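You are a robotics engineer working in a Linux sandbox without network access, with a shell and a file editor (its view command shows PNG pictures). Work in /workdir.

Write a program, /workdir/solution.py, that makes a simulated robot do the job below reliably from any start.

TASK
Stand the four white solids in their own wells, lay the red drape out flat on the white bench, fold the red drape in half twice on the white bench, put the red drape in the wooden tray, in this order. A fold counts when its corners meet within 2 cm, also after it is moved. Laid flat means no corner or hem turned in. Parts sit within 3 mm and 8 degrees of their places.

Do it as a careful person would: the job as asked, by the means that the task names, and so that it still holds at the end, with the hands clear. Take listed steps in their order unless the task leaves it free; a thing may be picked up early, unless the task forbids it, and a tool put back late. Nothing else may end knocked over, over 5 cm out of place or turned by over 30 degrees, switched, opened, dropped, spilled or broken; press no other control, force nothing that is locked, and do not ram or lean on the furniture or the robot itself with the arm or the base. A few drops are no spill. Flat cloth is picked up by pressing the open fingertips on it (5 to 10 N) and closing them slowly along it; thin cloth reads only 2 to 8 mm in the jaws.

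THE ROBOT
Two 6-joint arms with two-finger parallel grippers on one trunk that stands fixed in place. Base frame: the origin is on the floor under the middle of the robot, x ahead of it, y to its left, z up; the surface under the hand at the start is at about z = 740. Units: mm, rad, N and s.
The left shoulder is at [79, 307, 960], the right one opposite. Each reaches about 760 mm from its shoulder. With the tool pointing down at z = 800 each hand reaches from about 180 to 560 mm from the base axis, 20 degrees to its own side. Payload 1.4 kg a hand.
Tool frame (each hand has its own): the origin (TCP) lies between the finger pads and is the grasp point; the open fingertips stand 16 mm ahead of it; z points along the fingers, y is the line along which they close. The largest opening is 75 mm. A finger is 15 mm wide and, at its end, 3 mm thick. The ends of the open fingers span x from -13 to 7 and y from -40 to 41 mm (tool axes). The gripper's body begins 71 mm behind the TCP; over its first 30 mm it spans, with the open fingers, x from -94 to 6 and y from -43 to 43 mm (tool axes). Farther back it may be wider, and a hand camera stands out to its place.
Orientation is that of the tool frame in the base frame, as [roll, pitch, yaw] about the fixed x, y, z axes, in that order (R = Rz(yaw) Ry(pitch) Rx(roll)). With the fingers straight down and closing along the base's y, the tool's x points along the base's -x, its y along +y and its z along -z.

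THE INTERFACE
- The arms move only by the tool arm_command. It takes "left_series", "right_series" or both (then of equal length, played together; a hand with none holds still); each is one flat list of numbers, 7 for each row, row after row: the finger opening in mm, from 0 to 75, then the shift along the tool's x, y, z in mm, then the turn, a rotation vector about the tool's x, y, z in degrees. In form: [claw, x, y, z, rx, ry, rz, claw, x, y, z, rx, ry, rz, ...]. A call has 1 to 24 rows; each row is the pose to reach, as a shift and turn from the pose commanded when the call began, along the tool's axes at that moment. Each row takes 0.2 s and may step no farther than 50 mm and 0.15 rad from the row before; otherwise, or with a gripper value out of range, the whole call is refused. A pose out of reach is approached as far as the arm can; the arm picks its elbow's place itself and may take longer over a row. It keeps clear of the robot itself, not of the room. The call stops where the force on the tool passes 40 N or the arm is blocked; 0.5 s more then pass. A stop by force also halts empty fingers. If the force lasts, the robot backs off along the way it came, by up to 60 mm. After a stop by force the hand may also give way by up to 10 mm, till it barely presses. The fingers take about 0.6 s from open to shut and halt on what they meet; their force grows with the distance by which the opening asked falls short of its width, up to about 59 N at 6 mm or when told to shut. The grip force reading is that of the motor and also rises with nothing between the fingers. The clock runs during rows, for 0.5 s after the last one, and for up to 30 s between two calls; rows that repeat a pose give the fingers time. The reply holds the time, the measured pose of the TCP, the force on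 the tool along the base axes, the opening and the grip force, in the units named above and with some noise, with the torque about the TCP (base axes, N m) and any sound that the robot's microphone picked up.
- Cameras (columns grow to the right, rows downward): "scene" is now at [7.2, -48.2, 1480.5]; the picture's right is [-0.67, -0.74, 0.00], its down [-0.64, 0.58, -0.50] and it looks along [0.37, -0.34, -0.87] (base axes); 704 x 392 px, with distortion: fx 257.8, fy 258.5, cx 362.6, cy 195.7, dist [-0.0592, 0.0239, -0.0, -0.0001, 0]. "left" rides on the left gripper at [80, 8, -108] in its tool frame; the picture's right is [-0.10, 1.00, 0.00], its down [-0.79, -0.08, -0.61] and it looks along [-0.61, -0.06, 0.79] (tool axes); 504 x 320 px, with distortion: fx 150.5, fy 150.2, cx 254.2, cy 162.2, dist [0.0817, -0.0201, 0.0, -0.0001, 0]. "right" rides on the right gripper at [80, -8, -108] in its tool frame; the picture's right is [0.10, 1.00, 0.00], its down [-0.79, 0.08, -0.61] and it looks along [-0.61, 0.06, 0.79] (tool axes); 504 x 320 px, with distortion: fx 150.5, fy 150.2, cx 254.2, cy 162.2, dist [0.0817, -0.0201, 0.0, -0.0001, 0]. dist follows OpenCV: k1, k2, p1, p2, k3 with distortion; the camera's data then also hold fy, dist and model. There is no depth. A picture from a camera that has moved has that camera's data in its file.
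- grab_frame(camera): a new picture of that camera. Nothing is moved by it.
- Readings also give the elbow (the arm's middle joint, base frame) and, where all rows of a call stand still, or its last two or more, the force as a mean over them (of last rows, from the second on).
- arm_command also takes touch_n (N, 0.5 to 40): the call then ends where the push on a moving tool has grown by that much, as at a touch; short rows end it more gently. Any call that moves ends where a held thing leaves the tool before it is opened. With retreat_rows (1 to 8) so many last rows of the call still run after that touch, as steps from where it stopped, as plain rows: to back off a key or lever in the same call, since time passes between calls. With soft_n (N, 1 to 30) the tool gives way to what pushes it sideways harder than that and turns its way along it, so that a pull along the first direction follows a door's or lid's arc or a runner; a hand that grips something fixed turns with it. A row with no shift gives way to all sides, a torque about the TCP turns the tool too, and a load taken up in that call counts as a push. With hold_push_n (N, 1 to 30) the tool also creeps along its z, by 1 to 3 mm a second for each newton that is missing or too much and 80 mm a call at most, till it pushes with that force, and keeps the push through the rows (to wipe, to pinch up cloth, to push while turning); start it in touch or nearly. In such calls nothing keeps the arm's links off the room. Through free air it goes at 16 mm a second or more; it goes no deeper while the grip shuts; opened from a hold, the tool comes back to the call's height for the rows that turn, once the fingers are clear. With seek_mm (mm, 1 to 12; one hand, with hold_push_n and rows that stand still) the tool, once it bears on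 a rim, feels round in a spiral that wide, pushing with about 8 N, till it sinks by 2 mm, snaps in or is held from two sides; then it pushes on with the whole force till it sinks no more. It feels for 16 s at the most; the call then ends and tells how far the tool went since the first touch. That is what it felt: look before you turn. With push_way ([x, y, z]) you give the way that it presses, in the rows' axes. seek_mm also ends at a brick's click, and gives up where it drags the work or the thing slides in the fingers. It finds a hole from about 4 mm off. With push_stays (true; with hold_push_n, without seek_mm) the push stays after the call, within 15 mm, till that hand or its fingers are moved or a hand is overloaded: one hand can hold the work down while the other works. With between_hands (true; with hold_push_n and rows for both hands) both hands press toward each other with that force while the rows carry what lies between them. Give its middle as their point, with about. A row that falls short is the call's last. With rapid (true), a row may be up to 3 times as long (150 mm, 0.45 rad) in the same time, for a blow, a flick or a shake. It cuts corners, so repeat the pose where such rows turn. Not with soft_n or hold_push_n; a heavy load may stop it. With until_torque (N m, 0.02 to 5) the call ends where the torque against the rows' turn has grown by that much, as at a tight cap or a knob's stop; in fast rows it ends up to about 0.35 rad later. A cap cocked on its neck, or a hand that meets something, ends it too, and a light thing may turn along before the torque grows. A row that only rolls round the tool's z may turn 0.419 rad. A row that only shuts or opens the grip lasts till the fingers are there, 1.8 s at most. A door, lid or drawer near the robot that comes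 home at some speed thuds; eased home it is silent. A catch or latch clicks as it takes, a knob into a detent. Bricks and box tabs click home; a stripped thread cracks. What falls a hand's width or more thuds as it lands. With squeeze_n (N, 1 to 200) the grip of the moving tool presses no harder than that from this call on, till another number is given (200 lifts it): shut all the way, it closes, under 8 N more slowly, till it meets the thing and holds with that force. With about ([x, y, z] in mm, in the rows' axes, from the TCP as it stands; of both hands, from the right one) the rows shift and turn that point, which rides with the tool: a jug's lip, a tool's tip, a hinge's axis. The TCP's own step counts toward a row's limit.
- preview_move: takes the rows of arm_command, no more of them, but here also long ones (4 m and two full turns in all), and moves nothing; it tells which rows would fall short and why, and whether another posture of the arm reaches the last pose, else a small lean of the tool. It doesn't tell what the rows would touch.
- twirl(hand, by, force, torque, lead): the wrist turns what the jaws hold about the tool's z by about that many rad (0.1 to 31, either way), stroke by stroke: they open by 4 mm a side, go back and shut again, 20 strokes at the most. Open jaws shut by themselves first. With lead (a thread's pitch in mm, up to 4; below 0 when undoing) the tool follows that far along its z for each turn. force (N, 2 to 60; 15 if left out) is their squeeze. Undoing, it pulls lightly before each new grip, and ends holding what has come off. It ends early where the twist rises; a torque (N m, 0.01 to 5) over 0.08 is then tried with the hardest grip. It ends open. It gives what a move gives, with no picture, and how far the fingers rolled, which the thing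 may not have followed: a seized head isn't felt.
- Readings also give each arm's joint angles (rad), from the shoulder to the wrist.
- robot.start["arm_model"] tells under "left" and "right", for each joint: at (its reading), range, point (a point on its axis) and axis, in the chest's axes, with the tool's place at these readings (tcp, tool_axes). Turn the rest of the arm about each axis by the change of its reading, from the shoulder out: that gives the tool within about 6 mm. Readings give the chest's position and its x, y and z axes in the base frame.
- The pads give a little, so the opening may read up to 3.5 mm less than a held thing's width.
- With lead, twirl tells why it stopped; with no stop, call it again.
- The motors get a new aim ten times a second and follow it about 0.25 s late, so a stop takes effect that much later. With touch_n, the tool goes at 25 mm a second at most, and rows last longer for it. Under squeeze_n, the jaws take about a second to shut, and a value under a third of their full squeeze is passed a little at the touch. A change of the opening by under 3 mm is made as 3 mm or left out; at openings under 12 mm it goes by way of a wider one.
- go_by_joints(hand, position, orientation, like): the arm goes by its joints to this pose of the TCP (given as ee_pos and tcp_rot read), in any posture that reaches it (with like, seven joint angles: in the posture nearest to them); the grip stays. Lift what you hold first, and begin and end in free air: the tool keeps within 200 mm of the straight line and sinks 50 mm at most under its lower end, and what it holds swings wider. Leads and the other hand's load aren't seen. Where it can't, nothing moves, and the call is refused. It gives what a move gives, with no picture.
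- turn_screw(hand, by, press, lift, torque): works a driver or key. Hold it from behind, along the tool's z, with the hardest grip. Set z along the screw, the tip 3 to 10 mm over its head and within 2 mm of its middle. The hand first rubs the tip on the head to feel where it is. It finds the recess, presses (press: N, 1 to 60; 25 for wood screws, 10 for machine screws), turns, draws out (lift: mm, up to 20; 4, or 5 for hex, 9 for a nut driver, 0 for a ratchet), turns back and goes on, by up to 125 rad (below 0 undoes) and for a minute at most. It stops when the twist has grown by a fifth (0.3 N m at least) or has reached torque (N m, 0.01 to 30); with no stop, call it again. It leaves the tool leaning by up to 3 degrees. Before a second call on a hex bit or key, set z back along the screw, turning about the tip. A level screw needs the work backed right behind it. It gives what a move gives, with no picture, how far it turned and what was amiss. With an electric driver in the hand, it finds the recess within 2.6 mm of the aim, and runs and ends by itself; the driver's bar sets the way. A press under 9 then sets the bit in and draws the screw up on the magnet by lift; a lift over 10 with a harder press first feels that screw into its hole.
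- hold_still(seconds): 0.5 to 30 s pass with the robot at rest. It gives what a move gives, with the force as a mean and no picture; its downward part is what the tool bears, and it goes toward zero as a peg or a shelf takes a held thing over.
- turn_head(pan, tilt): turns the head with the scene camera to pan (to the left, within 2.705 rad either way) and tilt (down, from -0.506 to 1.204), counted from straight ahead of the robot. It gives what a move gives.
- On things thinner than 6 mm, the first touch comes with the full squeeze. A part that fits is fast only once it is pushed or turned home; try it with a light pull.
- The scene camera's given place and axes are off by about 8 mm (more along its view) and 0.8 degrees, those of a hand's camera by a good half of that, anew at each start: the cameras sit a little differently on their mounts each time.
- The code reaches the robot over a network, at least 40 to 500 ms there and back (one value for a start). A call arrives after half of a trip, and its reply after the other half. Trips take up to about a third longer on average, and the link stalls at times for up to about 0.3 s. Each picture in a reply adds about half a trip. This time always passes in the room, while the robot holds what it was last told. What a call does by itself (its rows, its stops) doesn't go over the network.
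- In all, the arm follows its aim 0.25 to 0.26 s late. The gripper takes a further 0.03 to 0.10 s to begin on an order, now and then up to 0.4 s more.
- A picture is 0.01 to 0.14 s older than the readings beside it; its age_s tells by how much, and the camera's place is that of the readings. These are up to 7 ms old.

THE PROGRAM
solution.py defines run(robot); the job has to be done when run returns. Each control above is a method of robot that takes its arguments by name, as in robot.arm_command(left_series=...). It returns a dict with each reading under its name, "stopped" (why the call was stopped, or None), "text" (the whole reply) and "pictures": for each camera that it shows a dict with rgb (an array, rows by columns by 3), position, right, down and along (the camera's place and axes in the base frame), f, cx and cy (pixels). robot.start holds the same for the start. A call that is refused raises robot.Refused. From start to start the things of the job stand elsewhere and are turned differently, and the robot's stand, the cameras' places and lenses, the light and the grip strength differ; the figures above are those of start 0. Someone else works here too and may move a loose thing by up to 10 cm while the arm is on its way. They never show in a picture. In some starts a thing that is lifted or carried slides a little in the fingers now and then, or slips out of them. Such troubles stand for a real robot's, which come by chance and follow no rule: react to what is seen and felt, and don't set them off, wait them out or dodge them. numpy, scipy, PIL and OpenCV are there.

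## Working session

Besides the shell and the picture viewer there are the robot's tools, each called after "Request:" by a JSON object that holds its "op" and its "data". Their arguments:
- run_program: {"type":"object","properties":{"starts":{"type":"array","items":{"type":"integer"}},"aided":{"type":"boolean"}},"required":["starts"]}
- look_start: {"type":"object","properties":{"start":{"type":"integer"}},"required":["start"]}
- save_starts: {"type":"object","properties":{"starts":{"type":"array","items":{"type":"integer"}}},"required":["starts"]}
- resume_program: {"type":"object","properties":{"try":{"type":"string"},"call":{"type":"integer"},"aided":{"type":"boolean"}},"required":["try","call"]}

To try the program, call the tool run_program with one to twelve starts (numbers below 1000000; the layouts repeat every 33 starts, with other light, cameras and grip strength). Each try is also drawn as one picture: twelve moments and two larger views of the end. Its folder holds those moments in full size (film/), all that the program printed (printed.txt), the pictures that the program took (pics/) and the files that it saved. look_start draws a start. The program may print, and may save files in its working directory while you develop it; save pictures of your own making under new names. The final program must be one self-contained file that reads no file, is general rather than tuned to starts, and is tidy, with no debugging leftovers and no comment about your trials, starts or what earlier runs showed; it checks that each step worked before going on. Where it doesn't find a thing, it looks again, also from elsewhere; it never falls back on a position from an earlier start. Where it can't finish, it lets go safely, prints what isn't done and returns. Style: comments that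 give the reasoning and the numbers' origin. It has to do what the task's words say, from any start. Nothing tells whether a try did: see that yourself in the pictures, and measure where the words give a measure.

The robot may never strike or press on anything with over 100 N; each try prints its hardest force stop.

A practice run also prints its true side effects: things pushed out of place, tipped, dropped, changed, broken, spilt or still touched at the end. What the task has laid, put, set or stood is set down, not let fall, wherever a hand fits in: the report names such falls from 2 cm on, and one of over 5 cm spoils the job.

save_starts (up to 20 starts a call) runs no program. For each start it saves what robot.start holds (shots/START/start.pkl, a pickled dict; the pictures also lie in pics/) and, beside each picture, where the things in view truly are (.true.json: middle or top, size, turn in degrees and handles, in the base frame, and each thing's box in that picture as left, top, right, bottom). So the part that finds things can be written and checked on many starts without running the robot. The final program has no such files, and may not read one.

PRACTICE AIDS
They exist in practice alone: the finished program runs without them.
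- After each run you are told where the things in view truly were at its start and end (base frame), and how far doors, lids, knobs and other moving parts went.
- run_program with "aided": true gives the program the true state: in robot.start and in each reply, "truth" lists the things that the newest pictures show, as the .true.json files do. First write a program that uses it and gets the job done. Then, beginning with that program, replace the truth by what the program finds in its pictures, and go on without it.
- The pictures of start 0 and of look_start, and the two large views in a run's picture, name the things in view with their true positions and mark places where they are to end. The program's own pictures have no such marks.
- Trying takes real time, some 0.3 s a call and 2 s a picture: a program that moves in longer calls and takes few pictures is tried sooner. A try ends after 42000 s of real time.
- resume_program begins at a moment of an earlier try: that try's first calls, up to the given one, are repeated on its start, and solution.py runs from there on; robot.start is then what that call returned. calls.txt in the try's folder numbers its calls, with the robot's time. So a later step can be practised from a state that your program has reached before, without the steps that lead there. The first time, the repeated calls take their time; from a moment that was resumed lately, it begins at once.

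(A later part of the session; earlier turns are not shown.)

```bash
cd /workdir && cat src/85_fold.py src/88_stow.py src/90_job.py
```

```text
# --------------------------------------------------------- folding the drape

STRIP = Prism("drape", 4, HALF, 0.1, length=DRAPE)
TURNED_STRIP = Prism("drape", 4, DRAPE, 0.1, length=HALF)
PACKET = Prism("drape", 4, HALF, 0.1)  # its x axis points away from the last fold
DABS = 125.0  # from the middle of the once folded drape to the fingertips that slide it
MARGIN = 23.0  # from the free hems to the fingers; farther in, the lower layer lies too firmly to buckle
# The openings down to which the fingers gather, and their push. The lower of two layers needs
# over 7 N to buckle, and once it has, so much would draw a second fold in.
GATHER = (36.0, 13.0), (20.0, 5.0)
HELD_AT = HALF + 6  # the height of the fingertips at which the lifted halves hang just clear


def crowding(cell, sheet, tray):
    """A cost for the room that a sheet lacks."""
    corners = sheet.place(sheet.corners)
    lacks = [ROOM - room_round(sheet, [cell.holder]), ROOM / 2 - room_round(sheet, [cell.board]),
             ROOM - room_round(sheet, [tray]), ROOM - cell.edge_gap(corners).min(), 205 - corners[:, 0].min()]
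    return np.square(np.maximum(lacks, 0) / 8).sum()


def side_middles(sheet):
    return sheet.p + np.outer((1, -1), sheet.depths[0] * sheet.R[:, 1])


def check_fold(quad, width, most=14.0):
    """Layers that don't cover each other show as an outline that is too large, or not square."""
    sides("fold1" if width > HALF else "fold2")  # dev
    excess = abs(quad.lengths - [HALF - 2, width - 1, HALF - 2, width - 1])
    print("   check %.0f" % max(excess.max(), quad.blunt.max(), quad.waves.max()))  # dev
    if max(excess.max(), quad.blunt.max(), quad.waves.max()) > most:
        raise Failed("the corners of the fold do not meet")


class Folding:
    """The third step: two folds.

    Each time, both hands lift the middle line. The halves fall together by their weight, and
    are drawn onto the bench as one. The corners are never pinched, so they stay flat.
    """

    def __init__(self, hands, site):
        self.cell, self.hands, self.site = hands.cell, hands, site
        self.yaw = site.yaw  # across the first fold

    def quad(self, yaw):
        return Quad(Outline(self.cell.glance()), yaw)

    def lift(self, yaw, goal):
        """Lift the middle line, which lies across yaw, over the far side of goal; gives its length when taut."""
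        hands = self.hands
        span = norm(fingertips(self.cell.left.goal) - fingertips(self.cell.right.goal))
        hands.raise_both(120, rest=0)
        hands.carry(hands.abreast(goal, span, (150, HELD_AT)), rz(goal.yaw - yaw), step=20)
        return hands.stretch(span + 30)

    def leave(self, goal):
        """Let go of the fold, and look at what has been laid."""
        self.hands.release(-goal.R[:, 0], 24, np.outer((-20, -45), goal.R[:, 0]) + 12 * UP)
        quad = self.quad(goal.yaw)
        show(quad.outline.view, [], "folded"); trace(self.cell, "folded", goal, False); keep(self.cell, site=(self.site.p, self.site.R), yaw=goal.yaw)  # dev
        return quad

    def first(self):
        cell, hands, quad = self.cell, self.hands, self.quad(self.site.yaw)
        strips = [STRIP.at([x, self.site.p[1] + y, BENCH_Z], self.site.R)
                  for x, y in itertools.product(range(410, 451, 10), range(-100, 101, 10))]
        goal = min(strips, key=lambda strip: (
            crowding(cell, strip, cell.tray) + (strip.p[1] / 200) ** 2 + (strip.p[0] - 420) ** 2 / 900))
        span = self.lift(self.gather(quad, Pleat.margin), goal)
        hands.carry(hands.abreast(goal, span, (150, HELD_AT)), step=10, rest=4)
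        trace(cell, "hang", goal, False)  # dev
        # The way down begins shallow, so that a corner that hangs ahead is brushed back, not run over.
        hands.carry(hands.abreast(goal, span, (135, 186), (55, 152), (-42, 42), (-62, 20), (-105, 20)),
                    tilted(-goal.R[:, 0], 45), step=16)
        check_fold(self.leave(goal), DRAPE)

    def can_halve(self, left, right):
        return self.hands.pair(*zip(middle_pleats(left, right, (Pleat.margin, MARGIN))))

    def turned_places(self, quad):
        """Where both hands get at the middle of the once folded drape side by side, the best first."""
        def cost(sheet):
            halfway = sheet.at((sheet.p + quad.p) / 2, rz((sheet.yaw + heading(quad.out[0])) / 2))
            return (sum(crowding(self.cell, place, self.cell.tray) for place in (sheet, halfway))
                    + np.square([norm(sheet.p - quad.p) / 80, (sheet.yaw - 0.5) / 0.25, max(0, sheet.p[1] - 40) / 70]).sum())

        places = [TURNED_STRIP.at([x, quad.p[1] + y, BENCH_Z], rz(np.radians(yaw))) for x, y, yaw in itertools.product(
            range(380, 461, 20), range(-120, 121, 20), range(0, 46, 5))]
        # It comes to lie a little off its aim.
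        for aside, sheet in itertools.product((25, 10), sorted(places, key=cost)[:150]):
            if all(self.can_halve(*side_middles(sheet.at(sheet.p + [12, y, 0], rz(sheet.yaw + turn))))
                   for y, turn in itertools.product((aside, -aside), (0.1, 0.0))):
                yield sheet

    def second(self):
        """Turn the once folded drape till both hands get at its middle, and halve it."""
        for _ in range(4):
            quad = self.quad(self.yaw)
            along = unit(quad.middles[0] - quad.middles[2])
            if self.yaw != self.site.yaw and self.can_halve(*quad.middles[1::2]):
                return self.finish(heading(along))
            goal = next(self.turned_places(quad), None)
            if not goal:
                break
            print("   turned", goal.p[:2], round(np.degrees(goal.yaw)))  # dev
            self.hands.draw(quad.outline, quad.p + np.outer((DABS, -DABS), along), goal.p, goal.yaw - heading(along))
            self.yaw = goal.yaw - np.pi / 2
            keep(self.cell, site=(self.site.p, self.site.R), yaw=goal.yaw)  # dev
        raise Failed("there is no room for the second fold")

    def off_middle(self, quad, pleats):
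        """How far along their way the true middle of each side lies from the pleats on it.

        The head's camera and a hand disagree by some 3 mm, so each hand also looks at the ends of its side.
        """
        hands, way = self.hands, pleats[0].way
        inward, offs, shifts = np.outer((1, -1), unit(pleats[1].p - pleats[0].p)), np.zeros(2), ([], [])
        for sign in 1, -1:
            hands.hover(hands.pair(*([MiddlePleat(pleat.inner + sign * far * way, way, far / 200) for far in (100, 50, 0)]
                                     for pleat in pleats)))
            for i, arm in enumerate(self.cell.arms):
                view, end = self.cell.look(arm), pleats[i].p + sign * quad.lengths[2 * i] / 2 * way - 8 * inward[i]
                show(view, [], "end" + view.camera.name[0], [[end]], 1)  # dev
                afar = quad.outline.edge(end, sign * way, inward[i]) or 0.0
                offs[i] += sign * afar / 2
                # A slanting view takes an edge that stands up for one that lies farther off.
                if unit(view.p - end)[2] > 0.6 and view.red.mean() > 0.05:
                    near = Outline(view).edge(end, sign * way, inward[i])
                    shifts[i].extend([] if near is None else [sign * (near - afar)])
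        print("   ends", offs, *map(np.array, shifts))  # dev
        return offs + [np.mean(shift or 0) for shift in shifts]

    def gather(self, quad, margin):
        """Pleat the middle line of a quad; gives the yaw across it."""
        cell, hands = self.cell, self.hands
        pleats = middle_pleats(*quad.middles[::2], (Pleat.margin, margin))
        grips, way = hands.pair(*zip(pleats)), pleats[0].way
        if not grips:
            raise Failed("the middle of the drape is out of reach")
        trace(cell, "before", STRIP.at(at_height(quad.p, BENCH_Z), rz(heading(way))), False)  # dev
        # The cloth kinks every 17 mm, and the ridge only forms at the middle kink if the fingers stand within 6 mm of it.
        grips = [Grip(grip.arm, MiddlePleat(grip.pinch.inner + off * way, way), grip.yaw, grip.lean)
                 for grip, off in zip(grips, self.off_middle(quad, pleats))]
        hands.approach(grips, quad.outline)
        self.raise_ridge(grips)
        self.raise_ridge([grip for grip in grips if grip.arm.width < EMPTY])
        return heading(way)

    def raise_ridge(self, grips):
        """Gather the cloth under the fingers; they are lifted off it for the last of their way."""
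        cell, arms = self.cell, [grip.arm for grip in grips]
        if not grips:
            return
        self.hands.press(grips, GATHER[0][1], within=1.6)
        trace(cell, "pressed", look=False)  # dev
        for opening, force in GATHER:
            cell.stay(arms, 3, push=-force * UP, claw=opening, rest=1)
        cell.play({arm: arm.line(arm.goal[0] + 1.5 * UP, rows=2) for arm in arms})
        cell.stay(arms, 2, claw=0.0)
        trace(cell, "shut", look=False)  # dev
        self.hands.held.update({grip.arm: grip for grip in grips})
        cell.play({arm: arm.line(arm.goal[0] + 14 * UP, step=7) for arm in arms})

    def finish(self, yaw):
        cell, hands, quad = self.cell, self.hands, self.quad(yaw)
        packets = [PACKET.at([x, y, BENCH_Z], rz(np.radians(turn)))
                   for x, y, turn in itertools.product(range(380, 421, 10), range(-240, 101, 20), range(0, 26, 5))]
        # Off to the right, the hands hold the drape more upright if it faces the robot.
        goal = min(packets, key=lambda packet: (
            sum(crowding(cell, packet.at(packet.place(x * level(0))), cell.tray) for x in (-30, 120))
            + np.square([packet.p[1] / 100, (packet.p[0] - 380) / 25, (packet.yaw + packet.p[1] / 800) / 0.15]).sum()))
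        print("   packet", goal.p[:2], round(np.degrees(goal.yaw)))  # dev
        # Four layers hang fanned out by some 40 mm, the less from a slack fold and from hands that lean the way they go.
        span = self.lift(self.gather(quad, MARGIN), goal) - 10
        hands.carry(hands.abreast(goal, span, (170, HELD_AT + 10)), tilted(-goal.R[:, 0], 45), step=14, rest=0)
        x = next((x for x in (240, 220, 200) if hands.can_hold(hands.abreast(goal, span, (x, HELD_AT)))), 180)
        hands.carry(hands.abreast(goal, span, (x, HELD_AT + 10), (x, HELD_AT)), step=14, rest=5)
        print("   from", x); trace(cell, "hang", goal, False)  # dev
        # The lowest layer lands with a belly, of which a drag over the bench takes out a third of its length.
        descent = np.array([(-10, 182), (-60, 168), (-120, 156), (-260, 36), (-275, 20)]) + (x, 0)
        hands.carry(hands.abreast(goal, span, *descent, (-105, 20)), step=16)
        check_fold(self.leave(goal), HALF)
        return goal.yaw
# --------------------------------------------------------- stowing the drape

BERTH = TRAY.across / 2 + 60 + HALF / 2  # from the tray's middle to the packet's; the slanted fingers need the 60 mm
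TRAY_FLOOR = 5.0
OVER_RIM = 48.0  # the tray's rim is 28 mm high
DRAWN_TO = -66.0  # where the fingertips end on the tray's axis, when the packet is in its middle
SCOOPED = 20.0  # how far the lower fingers slide, from 17 mm before the outline; farther, they roll the fold over


def lip_grips(hands, ends, kind=Scoop, tray=None):
    """Grips on the two pleats by which the last fold was made, given the fold's ends; they still stand up as lips."""
    return hands.pair(*zip(middle_pleats(*ends, (Pleat.margin, MARGIN), kind)), tray=tray)


class Stowing:
    """The last step: both hands draw the packet by its last fold over the tray's rim.

    Hung up, it would fall apart, and drawn by one hand, its top layer creeps. The hands only work
    side by side toward the robot, so the packet is slid away and the tray is shifted in front of it.
    """

    def __init__(self, hands, yaw):
        self.cell, self.hands, self.yaw = hands.cell, hands, yaw
        self.in_vain = []  # where the packet has been lined up and could not be gripped

    def quad(self, yaw):
        quad = Quad(Outline(self.cell.glance()), yaw)
        self.yaw = heading(quad.middles[3] - quad.middles[1])
        return quad

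    def faced(self, tray, yaw):
        """The tray's frame on the bench, with the axis that is nearest to yaw as its x."""
        return tray.at(at_height(tray.p, BENCH_Z), rz(yaw + wrap(tray.yaw - yaw, np.pi / 2)))

    def is_workable(self, frame, tray):
        """Whether both hands get at the packet before a tray that stands so, and at the tray's near side."""
        lip = BERTH - HALF / 2
        stations = (lip + 20, -10, Scoop), (lip + 20, 20, Scoop), (lip - 4, -20, Scoop), (DRAWN_TO + 10, 0, MiddlePleat)
        return all(lip_grips(self.hands, frame.place(np.array([[x, y + HALF / 2, 0], [x, y - HALF / 2, 0]])), kind, tray)
                   for x, y, kind in stations)

    def plan(self, start):
        """Where the tray and the holder are to stand, and where the packet is to lie."""
        cell, plans = self.cell, []
        for x, y, yaw in itertools.product(range(315, 391, 15), range(-400, 101, 25), np.radians(range(-20, 31, 5))):
            turn = wrap(yaw - cell.tray.yaw, np.pi / 2)
            tray = cell.tray.at([x, y, cell.tray.p[2]], rz(turn) @ cell.tray.R)
            packet = PACKET.at(at_height(tray.p + BERTH * level(yaw), BENCH_Z), rz(yaw))
            reach = norm((near_hem(packet) - [arm.shoulder for arm in cell.arms])[:, :2]).max()
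            cost = ((norm(tray.p - cell.tray.p) + norm(packet.p - start.p)) / 150 + abs(turn) / 0.5
                    + crowding(cell, packet, tray) + 3 * pinched(x - 310, 25) + 3 * pinched(LAY_REACH - reach, 70)
                    + 10 * sum(norm(packet.p - p) < 40 for p in self.in_vain))
            plans += [(cost, tray, packet)] * bool(cost < np.inf)
        for _, tray, packet in sorted(plans, key=first):
            way = [packet.at(packet.p + t * (start.p - packet.p), rz(packet.yaw + t * (start.yaw - packet.yaw)))
                   for t in (0.0, 0.25, 0.5, 0.75)]
            cell.heap = cell.heap.at(at_height(packet.p, cell.heap.p[2]), packet.R)  # by the time the tray moves
            if (all(room_round(thing, way) > 10 for thing in (cell.tray, cell.board))
                    and cell.edge_gap(packet.place(packet.corners)).min() > 10 and can_slide(cell, cell.tray, tray)
                    and self.is_workable(self.faced(tray, packet.yaw), tray) and cell.shift_plan(cell.tray, tray)[0] > 0
                    and self.hands.slide_plan(start.p, packet.p, packet.yaw - start.yaw)):
                holder = nearest_place(cell, cell.holder, 120,
                                       lambda goal: room_round(goal, way) > ROOM / (1 + 2 * (goal is cell.holder)))
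                if holder:
                    print("   berth", tray.p[:2], packet.p[:2], round(np.degrees(packet.yaw)), (holder.p - cell.holder.p)[:2])  # dev
                    return tray, holder, packet
        raise Failed("there is no room to draw the drape into the tray")

    def line_up(self, quad):
        cell, (tray, holder, packet) = self.cell, self.plan(PACKET.at(quad.p, rz(self.yaw)))
        cell.shift(cell.holder, holder)
        if norm(packet.p - quad.p) > 15 or abs(packet.yaw - self.yaw) > 0.1:
            self.hands.slide(quad.outline, quad.p, packet.p, packet.yaw - self.yaw)
            quad = self.quad(packet.yaw)
        if norm(packet.p - quad.p) < 30 and abs(packet.yaw - self.yaw) < 0.2:
            cell.shift(cell.tray, tray.at(tray.p + (quad.p - packet.p) * [1, 1, 0]))

    def pull(self, quad, grips, frame):
        cell, hands = self.cell, self.hands
        hands.approach(grips, quad.outline)
        trace(cell, "over", frame, False)  # dev
        hands.scoop(grips, SCOOPED)
        trace(cell, "clasped", frame, cell.right)  # dev
        span, axis = norm(grips[0].pinch.p - grips[1].pinch.p), frame.R[:, 0]
        hands.carry({grip.arm: [grip.pinch.p + 5 * axis + 20 * UP, grip.pinch.p - 8 * axis + 38 * UP] for grip in grips}, step=10, rest=0)
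        trace(cell, "lifted", frame, False)  # dev
        hands.carry(hands.abreast(frame, span, (140, OVER_RIM), (DRAWN_TO + 40, OVER_RIM - 6), (DRAWN_TO, TRAY_FLOOR + 20)),
                    rz(frame.yaw - self.yaw), step=14)
        trace(cell, "drawn", frame, False)  # dev
        self.yaw = frame.yaw
        hands.release(-axis, 26, [-14 * axis + 18 * UP])

    def run(self):
        cell, centred = self.cell, False
        for _ in range(9):
            quad = self.quad(self.yaw)
            frame = self.faced(cell.tray, self.yaw)
            ahead, aside, _ = (quad.p - frame.p) @ frame.R
            show(quad.outline.view, [cell.tray], "stow"); trace(cell, "stow", frame, False); print("   ahead %.0f aside %.0f turn %.2f" % (ahead, aside, self.yaw - frame.yaw)); keep(cell, site=(SHEET.p, SHEET.R), yaw=self.yaw)  # dev
            if max(abs(ahead), abs(aside)) < TRAY.across / 2:
                if centred or abs((quad.outline.points - frame.p) @ frame.R)[:, :2].max() < TRAY.across / 2:
                    return check_fold(quad, HALF, 18.0)
                # Some of it lies on the rim.
                self.hands.slide(quad.outline, quad.p, frame.p, frame.yaw - self.yaw)
                centred = True
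                continue
            if -15 < ahead - BERTH < 25 and abs(aside) < 25 and abs(self.yaw - frame.yaw) < 0.2:
                grips = lip_grips(self.hands, quad.corners[1:3])
                if grips:
                    self.pull(quad, grips, frame)
                    continue
                self.in_vain.append(quad.p)
            self.line_up(quad)
        raise Failed("the drape would not lie within the tray")
# -------------------------------------------------------------------- the job

STEPS = ["stand the solids in their wells", "lay the drape out flat", "fold the drape twice",
         "put the drape in the tray"]
ATTEMPTS = 5


class Job:
    """The steps in their order, each begun again when it goes wrong."""

    def __init__(self, robot):
        self.cell = Cell(robot)
        self.hands = Hands(self.cell)
        self.seating, self.spreading = Seating(self.cell), Spreading(self.hands)
        self.done = 0  # how many of the steps

    def persist(self, step):
        """Run a step, and again as long as it fails before it has disturbed the drape."""
        for _ in range(3):
            try:
                return step()
            except Moved as trouble:
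                print(f"Looking again: {trouble}.")
                self.hands.give_up(self.spreading.site)
        raise Failed("the drape could not be gripped")

    def drape(self):
        for _ in range(ATTEMPTS):
            self.done = 1
            self.spreading.run()
            try:
                self.done, folding = 2, Folding(self.hands, self.spreading.site)
                sides("flat")  # dev
                self.persist(folding.first)
                stowing = Stowing(self.hands, self.persist(folding.second))
                self.done = 3
                self.persist(stowing.run)
                self.done = 4
                sides("end"); again(self)  # dev
                return
            except Failed as trouble:
                print(f"Laying the drape out again: {trouble}.")
                self.hands.give_up(self.spreading.site)
                self.spreading.folded, self.spreading.by_hem = True, 0
        raise Failed("the drape did not come out right in any attempt")

    def work(self):
        self.cell.survey()
        self.seating.run()
        print("SEATED call", SPY[0].calls, "real %.0f" % (time.time() - T0)); keep(self.cell)  # dev
        self.drape()

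    def free_hands(self):
        """After a step has been given up: let go of what is still held, and stand clear."""
        if any(arm.claw == 0 for arm in self.cell.arms):
            self.hands.give_up(self.spreading.site)
        self.cell.park(self.cell.arms)

    def put_back(self, thing):
        """Slide the tray or the holder back to where it stood, or up to 25 mm short of it if that is easier."""
        cell, home = self.cell, self.cell.homes.get(thing and thing.name)
        if not home:
            return
        cell.glance()
        for short in 25, 10, 0:
            print("   from home", thing.name, (thing.p - home.p)[:2], round(np.degrees(wrap(thing.yaw - home.yaw))))  # dev
            if norm(thing.p - home.p) < 36 and abs(wrap(thing.yaw - home.yaw)) < 0.35:
                break
            goals = [home] + [home.at(home.p + short * level(way)) for way in np.arange(8) * np.pi / 4]
            cell.shift(thing, max(goals, key=lambda goal: min(cell.shift_plan(thing, goal)[0], 0.4)
                                  - 0.05 * (goal is not home) + can_slide(cell, thing, goal)))
            if thing is cell.holder and self.done:
                self.seating.finish()

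    def run(self):
        cell = self.cell
        for part in (self.work, self.free_hands, lambda: self.put_back(cell.tray),
                     lambda: self.put_back(cell.holder), self.free_hands):
            try:
                part()
            except (Failed, cell.robot.Refused) as trouble:
                print(f"Giving this up: {trouble}.")
                print(traceback.format_exc())  # dev
        print("Not done: " + "; ".join(STEPS[self.done:]) + "." if self.done < len(STEPS) else "All steps are done.")


def run(robot):
    Job(robot).run()
```

```bash
cd /workdir && cat src/50_cell.py src/65_room.py
```

```text
# ------------------------------------------------------------------- survey

LEANS = sorted(np.radians(np.arange(-55, 56, 5)), key=abs)
EASY = 0.25  # the least ease at which a grip is tried


def find_bench(views, middle, yaws):
    """The bench's top, searched for round a guess of its middle."""
    cells = np.mgrid[-90:91:5, -210:211:5, 0:1].reshape(3, -1).T
    best = -np.inf, None
    for yaw in yaws:
        bench, shifts = BENCH.at(at_height(middle, BENCH.p[2]), rz(yaw)), cells @ rz(yaw).T
        scores = solid_score(bench, views, shifts=shifts, blur=1.2)
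        if scores.max() > best[0]:
            best = scores.max(), bench.at(bench.p + shifts[scores.argmax()])
    return fit_solid(best[1], views, spread=(15, 15, 0, 0, 0, 0.05), reaches=(2, 2))


def find_furnishing(view):
    """The holder, the tray and the board in a scene view; None for what it doesn't show."""
    wood, bare = (from_above(view, m, HOLDER.p[2]) for m in (view.wood, view.white & (view.grey > 0.45)))
    holder, holder_seen = find_square(HOLDER, wood - bare, bare - 2 * wood)
    wood[holder.gap(MAP + holder.p * UP) < 30] = 0
    tray, tray_seen = find_square(TRAY, wood - bare / 2, -wood)
    blue = from_above(view, view.blue, BOARD.p[2])
    board, board_seen = find_square(BOARD, blue, -blue)
    # The robot may hide most of the tray, and the solids half of the board.
    return (holder if holder_seen > 0.5 else None, tray if tray_seen > 0.04 else None,
            board if board_seen > 0.15 else None)


def find_heap(view):
    """A box round the drape, as an obstacle; None if the view doesn't show it."""
    red = np.uint8(from_above(view, view.red, BENCH_Z + 15) > 0.5)
    count, labels, stats, _ = cv2.connectedComponentsWithStats(cv2.morphologyEx(red, cv2.MORPH_OPEN, disc(3)))
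    if count < 2:
        return None
    cells = MAP[labels == 1 + stats[1:, cv2.CC_STAT_AREA].argmax()]
    middle, (across, length), angle = cv2.minAreaRect(cells[:, :2].copy())
    # Its skirts are low, so the box is a little smaller than its outline.
    box = Prism("drape", 4, 0.85 * across, 65.0, top=65.0, length=0.85 * length)
    return box.at(at_height(middle, box.rest_z), rz(np.radians(angle)))


def room_round(thing, others):
    """The least gap, seen from above, between a thing and the others; below zero where they overlap."""
    def beyond(a, b):
        return (((b.place(b.corners) - a.p) @ a.R @ a.faces.T).min(0) - a.depths).max()

    return min(max(beyond(thing, other), beyond(other, thing)) for other in others)


def spread_out(arm, poses, count):
    """So many of the poses, as unlike in their joint angles as can be, in a short order."""
    joints = np.array([arm.joints(*pose) for pose in poses]).reshape(-1, 6)
    weighted = joints * [1.5, 1, 1, 1, 1, 0.7]
    chosen = [0][:len(poses)]
    while len(chosen) < min(count, len(poses)):
        chosen.append(norm(weighted[:, None] - weighted[chosen]).min(1).argmax())
    return [poses[i] for i in sorted(chosen, key=lambda i: joints[i, 5], reverse=arm.aim[5] > 0)]


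class Handle:
    """A grip on the holder or the tray: the fingertips' place and the hand's yaw in the thing's axes."""

    def __init__(self, point, yaw, width):
        self.point, self.yaw, self.width, self.opening = point, yaw, width, width + 24

    def pose(self, thing, lean):
        R = tool_turn(thing.yaw + self.yaw, lean)
        return thing.place(self.point) - TIP * R[2, 2] * UP, R


class Cell(Rig):
    """The robot with its cameras, and what it knows of the bench."""

    def __init__(self, robot):
        super().__init__(robot)
        self.cameras = {arm: Camera(arm.hand, robot.start, arm) for arm in self.arms}
        self.cameras[None] = Camera("scene", robot.start)
        self.holder = self.tray = self.board = self.bench = self.heap = None
        self.solids, self.seated, self.vacated = {}, set(), []
        self.homes = {}  # where the things stood that have been shifted out of the way
        self.first_glance = None
        self.chance = np.random.default_rng(0)

    def look(self, arm=None):
        """A view from an arm's hand, or from the head."""
        camera = self.cameras[arm]
        return View(camera, self.robot.grab_frame(camera=camera.name)["pictures"][camera.name])

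    def wall_gap(self, centres, radii):
        """Clearance of balls from the bench's back edge, where the wall is."""
        return (self.bench.across / 2 - (centres - self.bench.p) @ self.bench.R[:, 0] - radii).min()

    def edge_gap(self, points):
        """How far points lie inside the bench's outline."""
        return (self.bench.depths - (points - self.bench.p) @ self.bench.R @ self.bench.faces.T).min(-1)

    def nearest_arm(self, p):
        return min(self.arms, key=lambda arm: norm(p - arm.shoulder))

    def obstacles(self, but=None):
        things = [self.holder, self.tray, self.board, self.heap, *self.solids.values()]
        return [thing for thing in things if thing and (not but or thing.name != but.name)]

    def ease(self, arm, p, R, balls, obstacles):
        """The least margin of a pose and of the way up from it: 0 for none, near 1 for ample."""
        if R[2, 2] > -0.4 or norm(p - arm.shoulder) > 780:
            return -9.0
        margin = arm.leeway(p, R) / 0.2
        if margin > 0:
            centres, radii = p + balls[:, :3] @ R.T, balls[:, 3]
            # The farther back on the hand, the less exactly its place is known.
            ample = 6 + 0.08 * norm(balls[:, :3])
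            margin = min(1.0, margin, arm.leeway(p + LIFT * UP, R) / 0.2, self.wall_gap(centres, radii) / 40,
                         ((centres[:, 2] - BENCH_Z - radii) / ample).min())
            for thing in obstacles:
                gap = ((thing.gap(centres) - radii) / ample).min()
                margin = min(margin, 0.8 + gap / 5 if thing is self.heap else gap)  # the drape may be brushed
        # Of equals, take an upright hand with its wrist little rolled.
        return margin - 0.3 * (1 + R[2, 2]) - 0.02 * abs(arm.joints(p, R)[5])

    def viewpoints(self, arm, target, nearest, count):
        """Poses in free air that show target above the fingertips, from as near as the arm gets."""
        azimuth, poses = heading(target - arm.shoulder), []
        for distance in np.linspace(nearest, 480, 1500):
            lean, slant, roll, aside, more = self.chance.uniform(
                [-0.15, -0.45, -1.5, -0.2, 0], [0.75, 0.45, 1.5, 0.2, 70])
            R = rz(azimuth) @ ry(-lean) @ rx(slant) @ tool_turn(roll)
            p = target - R @ ((distance + more) * unit([-0.29, aside, 1]) + self.cameras[arm].mount[0])
            centres, radii = p + OPEN_HAND[:, :3] @ R.T, OPEN_HAND[:, 3]
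            if ((centres[:, 2] - radii).min() > CLEAR_Z and self.wall_gap(centres, radii) > 90
                    and arm.leeway(p, R) > 0.1):
                poses.append((p, R))
                if len(poses) == 5 * count:
                    break
        return spread_out(arm, poses, count)

    def inspect(self, arm, target, nearest, count):
        """Views of target from several sides."""
        views = []
        self.park([other for other in self.arms if other is not arm])
        for pose in self.viewpoints(arm, target, nearest, count):
            try:
                self.travel(arm, *pose, claw=OPEN, rest=3)
            except Stopped as trouble:
                print(f"Looking from where the {arm.hand} arm stopped: {trouble}")
            views.append(self.look(arm))
        return views

    def overview(self):
        """Scene views, with the head turned if need be, till holder, tray and board are found."""
        pan, tilt = self.robot.start["head pan, tilt"]
        views, things = [], [None] * 3
        for turn in (0.0, 0.45, -0.45):
            if turn:
                self.note(self.robot.turn_head(pan=pan + turn, tilt=tilt))
            views.append(self.look())
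            things = [old or new for old, new in zip(things, find_furnishing(views[-1]))]
            if all(things):
                self.holder, self.tray, self.board = things
                return views
        raise Failed("the holder, the tray and the parts board are not all to be seen")

    def survey(self):
        """Find the furnishing and calibrate the cameras and arms on it."""
        self.park(self.arms)
        views = self.overview()
        self.holder = with_wells_turned_right(self.holder, views)
        # The board and the tray stand toward the bench's two ends, along its front.
        back = heading(self.board.p - self.tray.p) - np.pi / 2
        self.bench = find_bench(views, (self.board.p + self.tray.p) / 2 + 190 * level(back),
                                back + np.radians(np.arange(-22, 22)))
        for arm in self.arms:
            arm.wall = self.bench.R[:, 0], self.bench.R[:, 0] @ self.bench.p + self.bench.across / 2
        for arm in (self.right, self.left):
            targets = sorted([(self.holder.p, 230), (self.tray.p, 340)],
                             key=lambda target: norm(target[0] - arm.shoulder))
            for target, count in zip(targets, (5, 4)):
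                views += self.inspect(arm, *target, count)
        calibrate(views, [self.holder, self.tray])
        self.bench = find_bench(views, self.bench.p, self.bench.yaw + np.radians([-1, 0, 1]))
        self.first_glance = self.glance()

    def refind(self, thing, view, hiding=()):
        """Take the holder's or the tray's pose from a view, if that shows it."""
        seated = [self.solids[name] for name in self.seated]
        found = refind_wood(thing, view, seated + list(hiding))
        if found:
            self.note_moved(thing, found)
        return bool(found)

    def note_moved(self, thing, to):
        for name in self.seated if thing is self.holder else ():
            self.solids[name] = self.solids[name].within(thing.p, thing.R).carried_by(to.p, to.R)
        thing.p, thing.R = to.p, to.R

    def glance(self):
        """A view from the head with the arms out of the way; notes what has been moved."""
        self.park(self.arms)
        view = self.look()
        for arm in self.arms:
            view.mask_arm(arm)
        self.heap = find_heap(view)
        for thing in (self.holder, self.tray):
            found = refind_wood(thing, view, [self.solids[name] for name in self.seated])
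            if found and norm(found.p - thing.p) > 12:
                self.note_moved(thing, found)
        return view

    def neighbours(self, thing):
        """What stays where it is when the holder or the tray is shifted."""
        return [other for other in self.obstacles(but=thing) if thing.gap(at_height(other.p, thing.p[2])) > 0]

    def handles(self, thing):
        """Where the holder or the tray can be gripped, in its own axes: fingertip place, yaw, width."""
        sides = np.arange(4) * np.pi / 2
        if thing is self.tray:
            walls = [(rz(side) @ [along, 137, -2], side, 5.0) for side in sides for along in range(-105, 106, 35)]
        else:
            # The wall between an empty well and the outside, or a seated solid that can't turn in its well.
            walls = [(centre + rz(side) @ [0, 29, -10], side, 16.0)
                     for name, (centre, _) in WELLS.items() if name not in self.seated
                     for side in sides if centre @ rz(side)[:, 1] > 0]
            walls += [(WELLS[shape.name][0] + 10 * UP, yaw, shape.across)
                      for shape in (CUBE, HEXAGON) if shape.name in self.seated
                      for yaw in np.arange(shape.sides // 2) * 2 * np.pi / shape.sides]
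        return [Handle(point, yaw + flip, width) for point, yaw, width in walls for flip in (0, np.pi)]

    def shift_plan(self, thing, goal):
        """The ease, arm, handle and lean of the easiest way to slide the holder or the tray to goal."""
        best, fixed = (-np.inf,), self.neighbours(thing)
        for arm, handle in itertools.product(self.arms, self.handles(thing)):
            balls = hand_balls(handle.opening)
            balls = balls[balls[:, 2] < 0]  # the fingertips go into the thing
            near = [other for other in self.obstacles() if other is thing or other.gap(thing.place(handle.point)) > 0]
            lever = norm(np.cross(thing.R @ handle.point, unit(goal.p - thing.p)))
            for lean in LEANS:
                ease = np.inf
                for body, obstacles in ((thing, near), (goal, fixed), (goal.at((thing.p + goal.p) / 2), fixed)):
                    if ease > best[0]:
                        ease = min(ease, self.ease(arm, *handle.pose(body, lean), balls, obstacles) - lever / 600)
                best = max(best, (ease, arm, handle, lean), key=first)
        return best

    def shift(self, thing, goal):
        """Slide the holder or the tray along the bench to goal."""
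        self.homes.setdefault(thing.name, thing.at(thing.p))
        # Far out, the soft arm cannot make small corrections, so less is asked with each try.
        for within in (12, 16, 24, 32, 38):
            if norm(thing.p - goal.p) < within and abs(wrap(thing.yaw - goal.yaw)) < 0.15:
                return
            ease, arm, handle, lean = self.shift_plan(thing, goal)
            print("shift", thing.name, (goal.p - thing.p)[:2], round(np.degrees(wrap(goal.yaw - thing.yaw))), "%.2f" % ease, arm.hand, handle.point, handle.width, round(np.degrees(lean)), "call", SPY[0].calls)  # dev
            if ease < -0.1:
                break
            try:
                self.slide(thing, goal, arm, handle, lean)
            except Stopped as trouble:
                print(f"Shifting the {thing.name} was stopped: {trouble}")
                self.let_go([arm], handle.opening)
                self.glance()
        raise Failed(f"the {thing.name} could not be shifted")

    def slide(self, thing, goal, arm, handle, lean):
        """One try at shifting; it ends early if the thing is not where it was."""
        self.park([other for other in self.arms if other is not arm])
        self.travel(arm, *handle.pose(thing.raised(LIFT), lean), claw=handle.opening, rest=3)
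        before = thing.p
        if not self.refind(thing, self.look(arm)) or norm(thing.p - before) > 20:
            self.refind(thing, self.glance())
            if norm(thing.p - before) > 12:
                return
            self.travel(arm, *handle.pose(thing.raised(LIFT), lean), rest=0)
        self.move(arm, *handle.pose(thing.raised(28), lean), step=15)
        self.settle([arm])
        self.move(arm, *handle.pose(thing, lean), step=6, rest=1)
        self.stay([arm], 4, claw=0.0)
        print("   width", arm.width)  # dev
        if abs(arm.width - handle.width) < 3 + 0.3 * handle.width:
            held = thing.within(*arm.pose)
            self.move(arm, *handle.pose(goal.raised(1), lean), step=8)
            self.settle([arm], within=6)
            if arm.width > handle.width / 4:
                self.note_moved(thing, goal.at(at_height(held.carried_by(*arm.pose).p, thing.p[2])))
        self.let_go([arm], handle.opening - 8)
        if not self.refind(thing, self.look(arm)):
            self.refind(thing, self.glance())
# ---------------------------------------------------------------- making room

DRAPE = 395.0  # the side of the square drape
HALF = DRAPE / 2
SHEET = Prism("drape", 4, DRAPE, 0.1)
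LAY_REACH = 740.0    # from a shoulder to a corner over which the hand can still hold the drape up
NEAREST_X = 214.0    # nearer than this, the robot's beam keeps an upright hand from the hem
ROOM = 30.0          # wanted round the flat drape, which lands within 20 mm of its aim
FINGER_ROOM = 45.0   # wanted beside an edge that is to be pinched


def pinched(margin, ample):
    """A cost that is zero for an ample margin, 1 for none and infinite for less."""
    return np.inf if margin < 0 else max(0.0, 1 - margin / ample) ** 2


def site_cost(cell, site):
    """How bad a place is for the flat drape; its x axis is the way in which the drape is drawn out."""
    corners = site.place(site.corners[:4])
    reaches = norm((corners - np.repeat([cell.left.shoulder, cell.right.shoulder], 2, 0))[:, :2])
    cost = 2 * pinched(LAY_REACH - reaches.max(), 110) + pinched(corners[:, 0].min() - NEAREST_X, 25)
    if cost == np.inf:
        return cost
    beside_holder = room_round(site, [cell.holder]) - ROOM / 2
    # The tray is easy to shift; the filled holder is left alone if at all possible. Over 240 mm to
    # a side, the other hand hardly gets at the near hem, unless that is turned toward it.
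    return (cost + pinched(cell.edge_gap(corners).min() - 8, ROOM) + pinched(cell.wall_gap(corners, 0) - 40, ROOM)
            + pinched(room_round(site, [cell.board]) - 8, ROOM) + 1.5 * site.yaw ** 2
            + (max(0.0, abs(site.p[1] + 150 * site.yaw) - 240) / 70) ** 2
            + min(pinched(beside_holder, 40), 1.5 + abs(beside_holder) / 25)
            + max(0.0, FINGER_ROOM - room_round(site, [cell.tray])) / 300)


def can_slide(cell, thing, goal):
    """Whether the holder or the tray gets straight to a pose without meeting anything, and stands firm there."""
    others, corners, turn = cell.neighbours(thing), goal.place(goal.corners), wrap(goal.yaw - thing.yaw)
    least = min(8.0, room_round(thing, others) - 1)
    return cell.edge_gap(corners).min() > -thing.across / 9 and cell.wall_gap(corners, 0) > 20 and all(
        room_round(thing.at(thing.p + t * (goal.p - thing.p), rz(t * turn) @ thing.R), others) > least
        for t in (1, 0.75, 0.5, 0.25))


def free_places(cell, thing, within):
    """The poses on the bench to which the holder or the tray can slide, the nearest first."""
    steps = np.arange(-15, 16) * within / 15
    turns = (0.0, wrap(cell.bench.yaw - thing.yaw, np.pi / 2))[:1 + (thing is cell.tray)]
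    for x, y, turn in sorted(itertools.product(steps, steps, turns), key=lambda m: np.hypot(*m[:2]) + 150 * abs(m[2])):
        goal = thing.at(thing.p + [x, y, 0], rz(turn) @ thing.R)
        if can_slide(cell, thing, goal):
            yield goal


def nearest_place(cell, thing, within, suits):
    """The nearest free place that suits and to which a hand can bring the thing, or None."""
    if suits(thing):
        return thing
    tried = []
    for goal in free_places(cell, thing, within):
        if all(norm(goal.p - p) > within / 8 for p in tried) and suits(goal):
            if cell.shift_plan(thing, goal)[0] > 0:
                return goal
            tried.append(goal.p)
            if len(tried) == 6:
                break
    return None


def plan_site(cell):
    """Where to lay the drape out, and where the holder and the tray must stand for that."""
    sites = [SHEET.at([x, y, BENCH_Z], rz(np.radians(yaw)))
             for x, y, yaw in itertools.product(range(390, 521, 10), range(-450, 451, 10), range(-30, 31, 5))]
    tried, loaded = [], cell.heap and cell.tray.gap(at_height(cell.heap.p, cell.tray.p[2])) < 0
    for cost, site in sorted(((site_cost(cell, site), site) for site in sites), key=first):
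        if cost == np.inf or len(tried) == 40:
            break
        if all(norm(site.p - p) > 15 for p in tried):
            tried.append(site.p)
            holder = nearest_place(cell, cell.holder, 180,
                                   lambda goal: room_round(goal, [site]) > ROOM / (1 + (goal is cell.holder)))
            # A drape that is to be taken out of the tray again must stay within reach.
            tray = holder and nearest_place(cell, cell.tray, 450 if loaded else 260, lambda goal: (
                room_round(goal, [site]) > FINGER_ROOM and (not loaded or goal.p[0] > NEAREST_X + 40)))
            if tray:
                print("site", site.p[:2], round(np.degrees(site.yaw)), "%.2f" % cost, len(tried), (holder.p - cell.holder.p)[:2], (tray.p - cell.tray.p)[:2])  # dev
                return site, {cell.holder: holder, cell.tray: tray}
    raise Failed("there is no room to lay the drape out")


def clear_site(cell, site):
    """The site if it is still free, else a new one, with the holder and the tray shifted off it."""
    if site and room_round(site, [cell.holder, cell.tray]) > 5:
        return site
    site, goals = plan_site(cell)
    for thing, goal in goals.items():
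        cell.shift(thing, goal)
    return site
```

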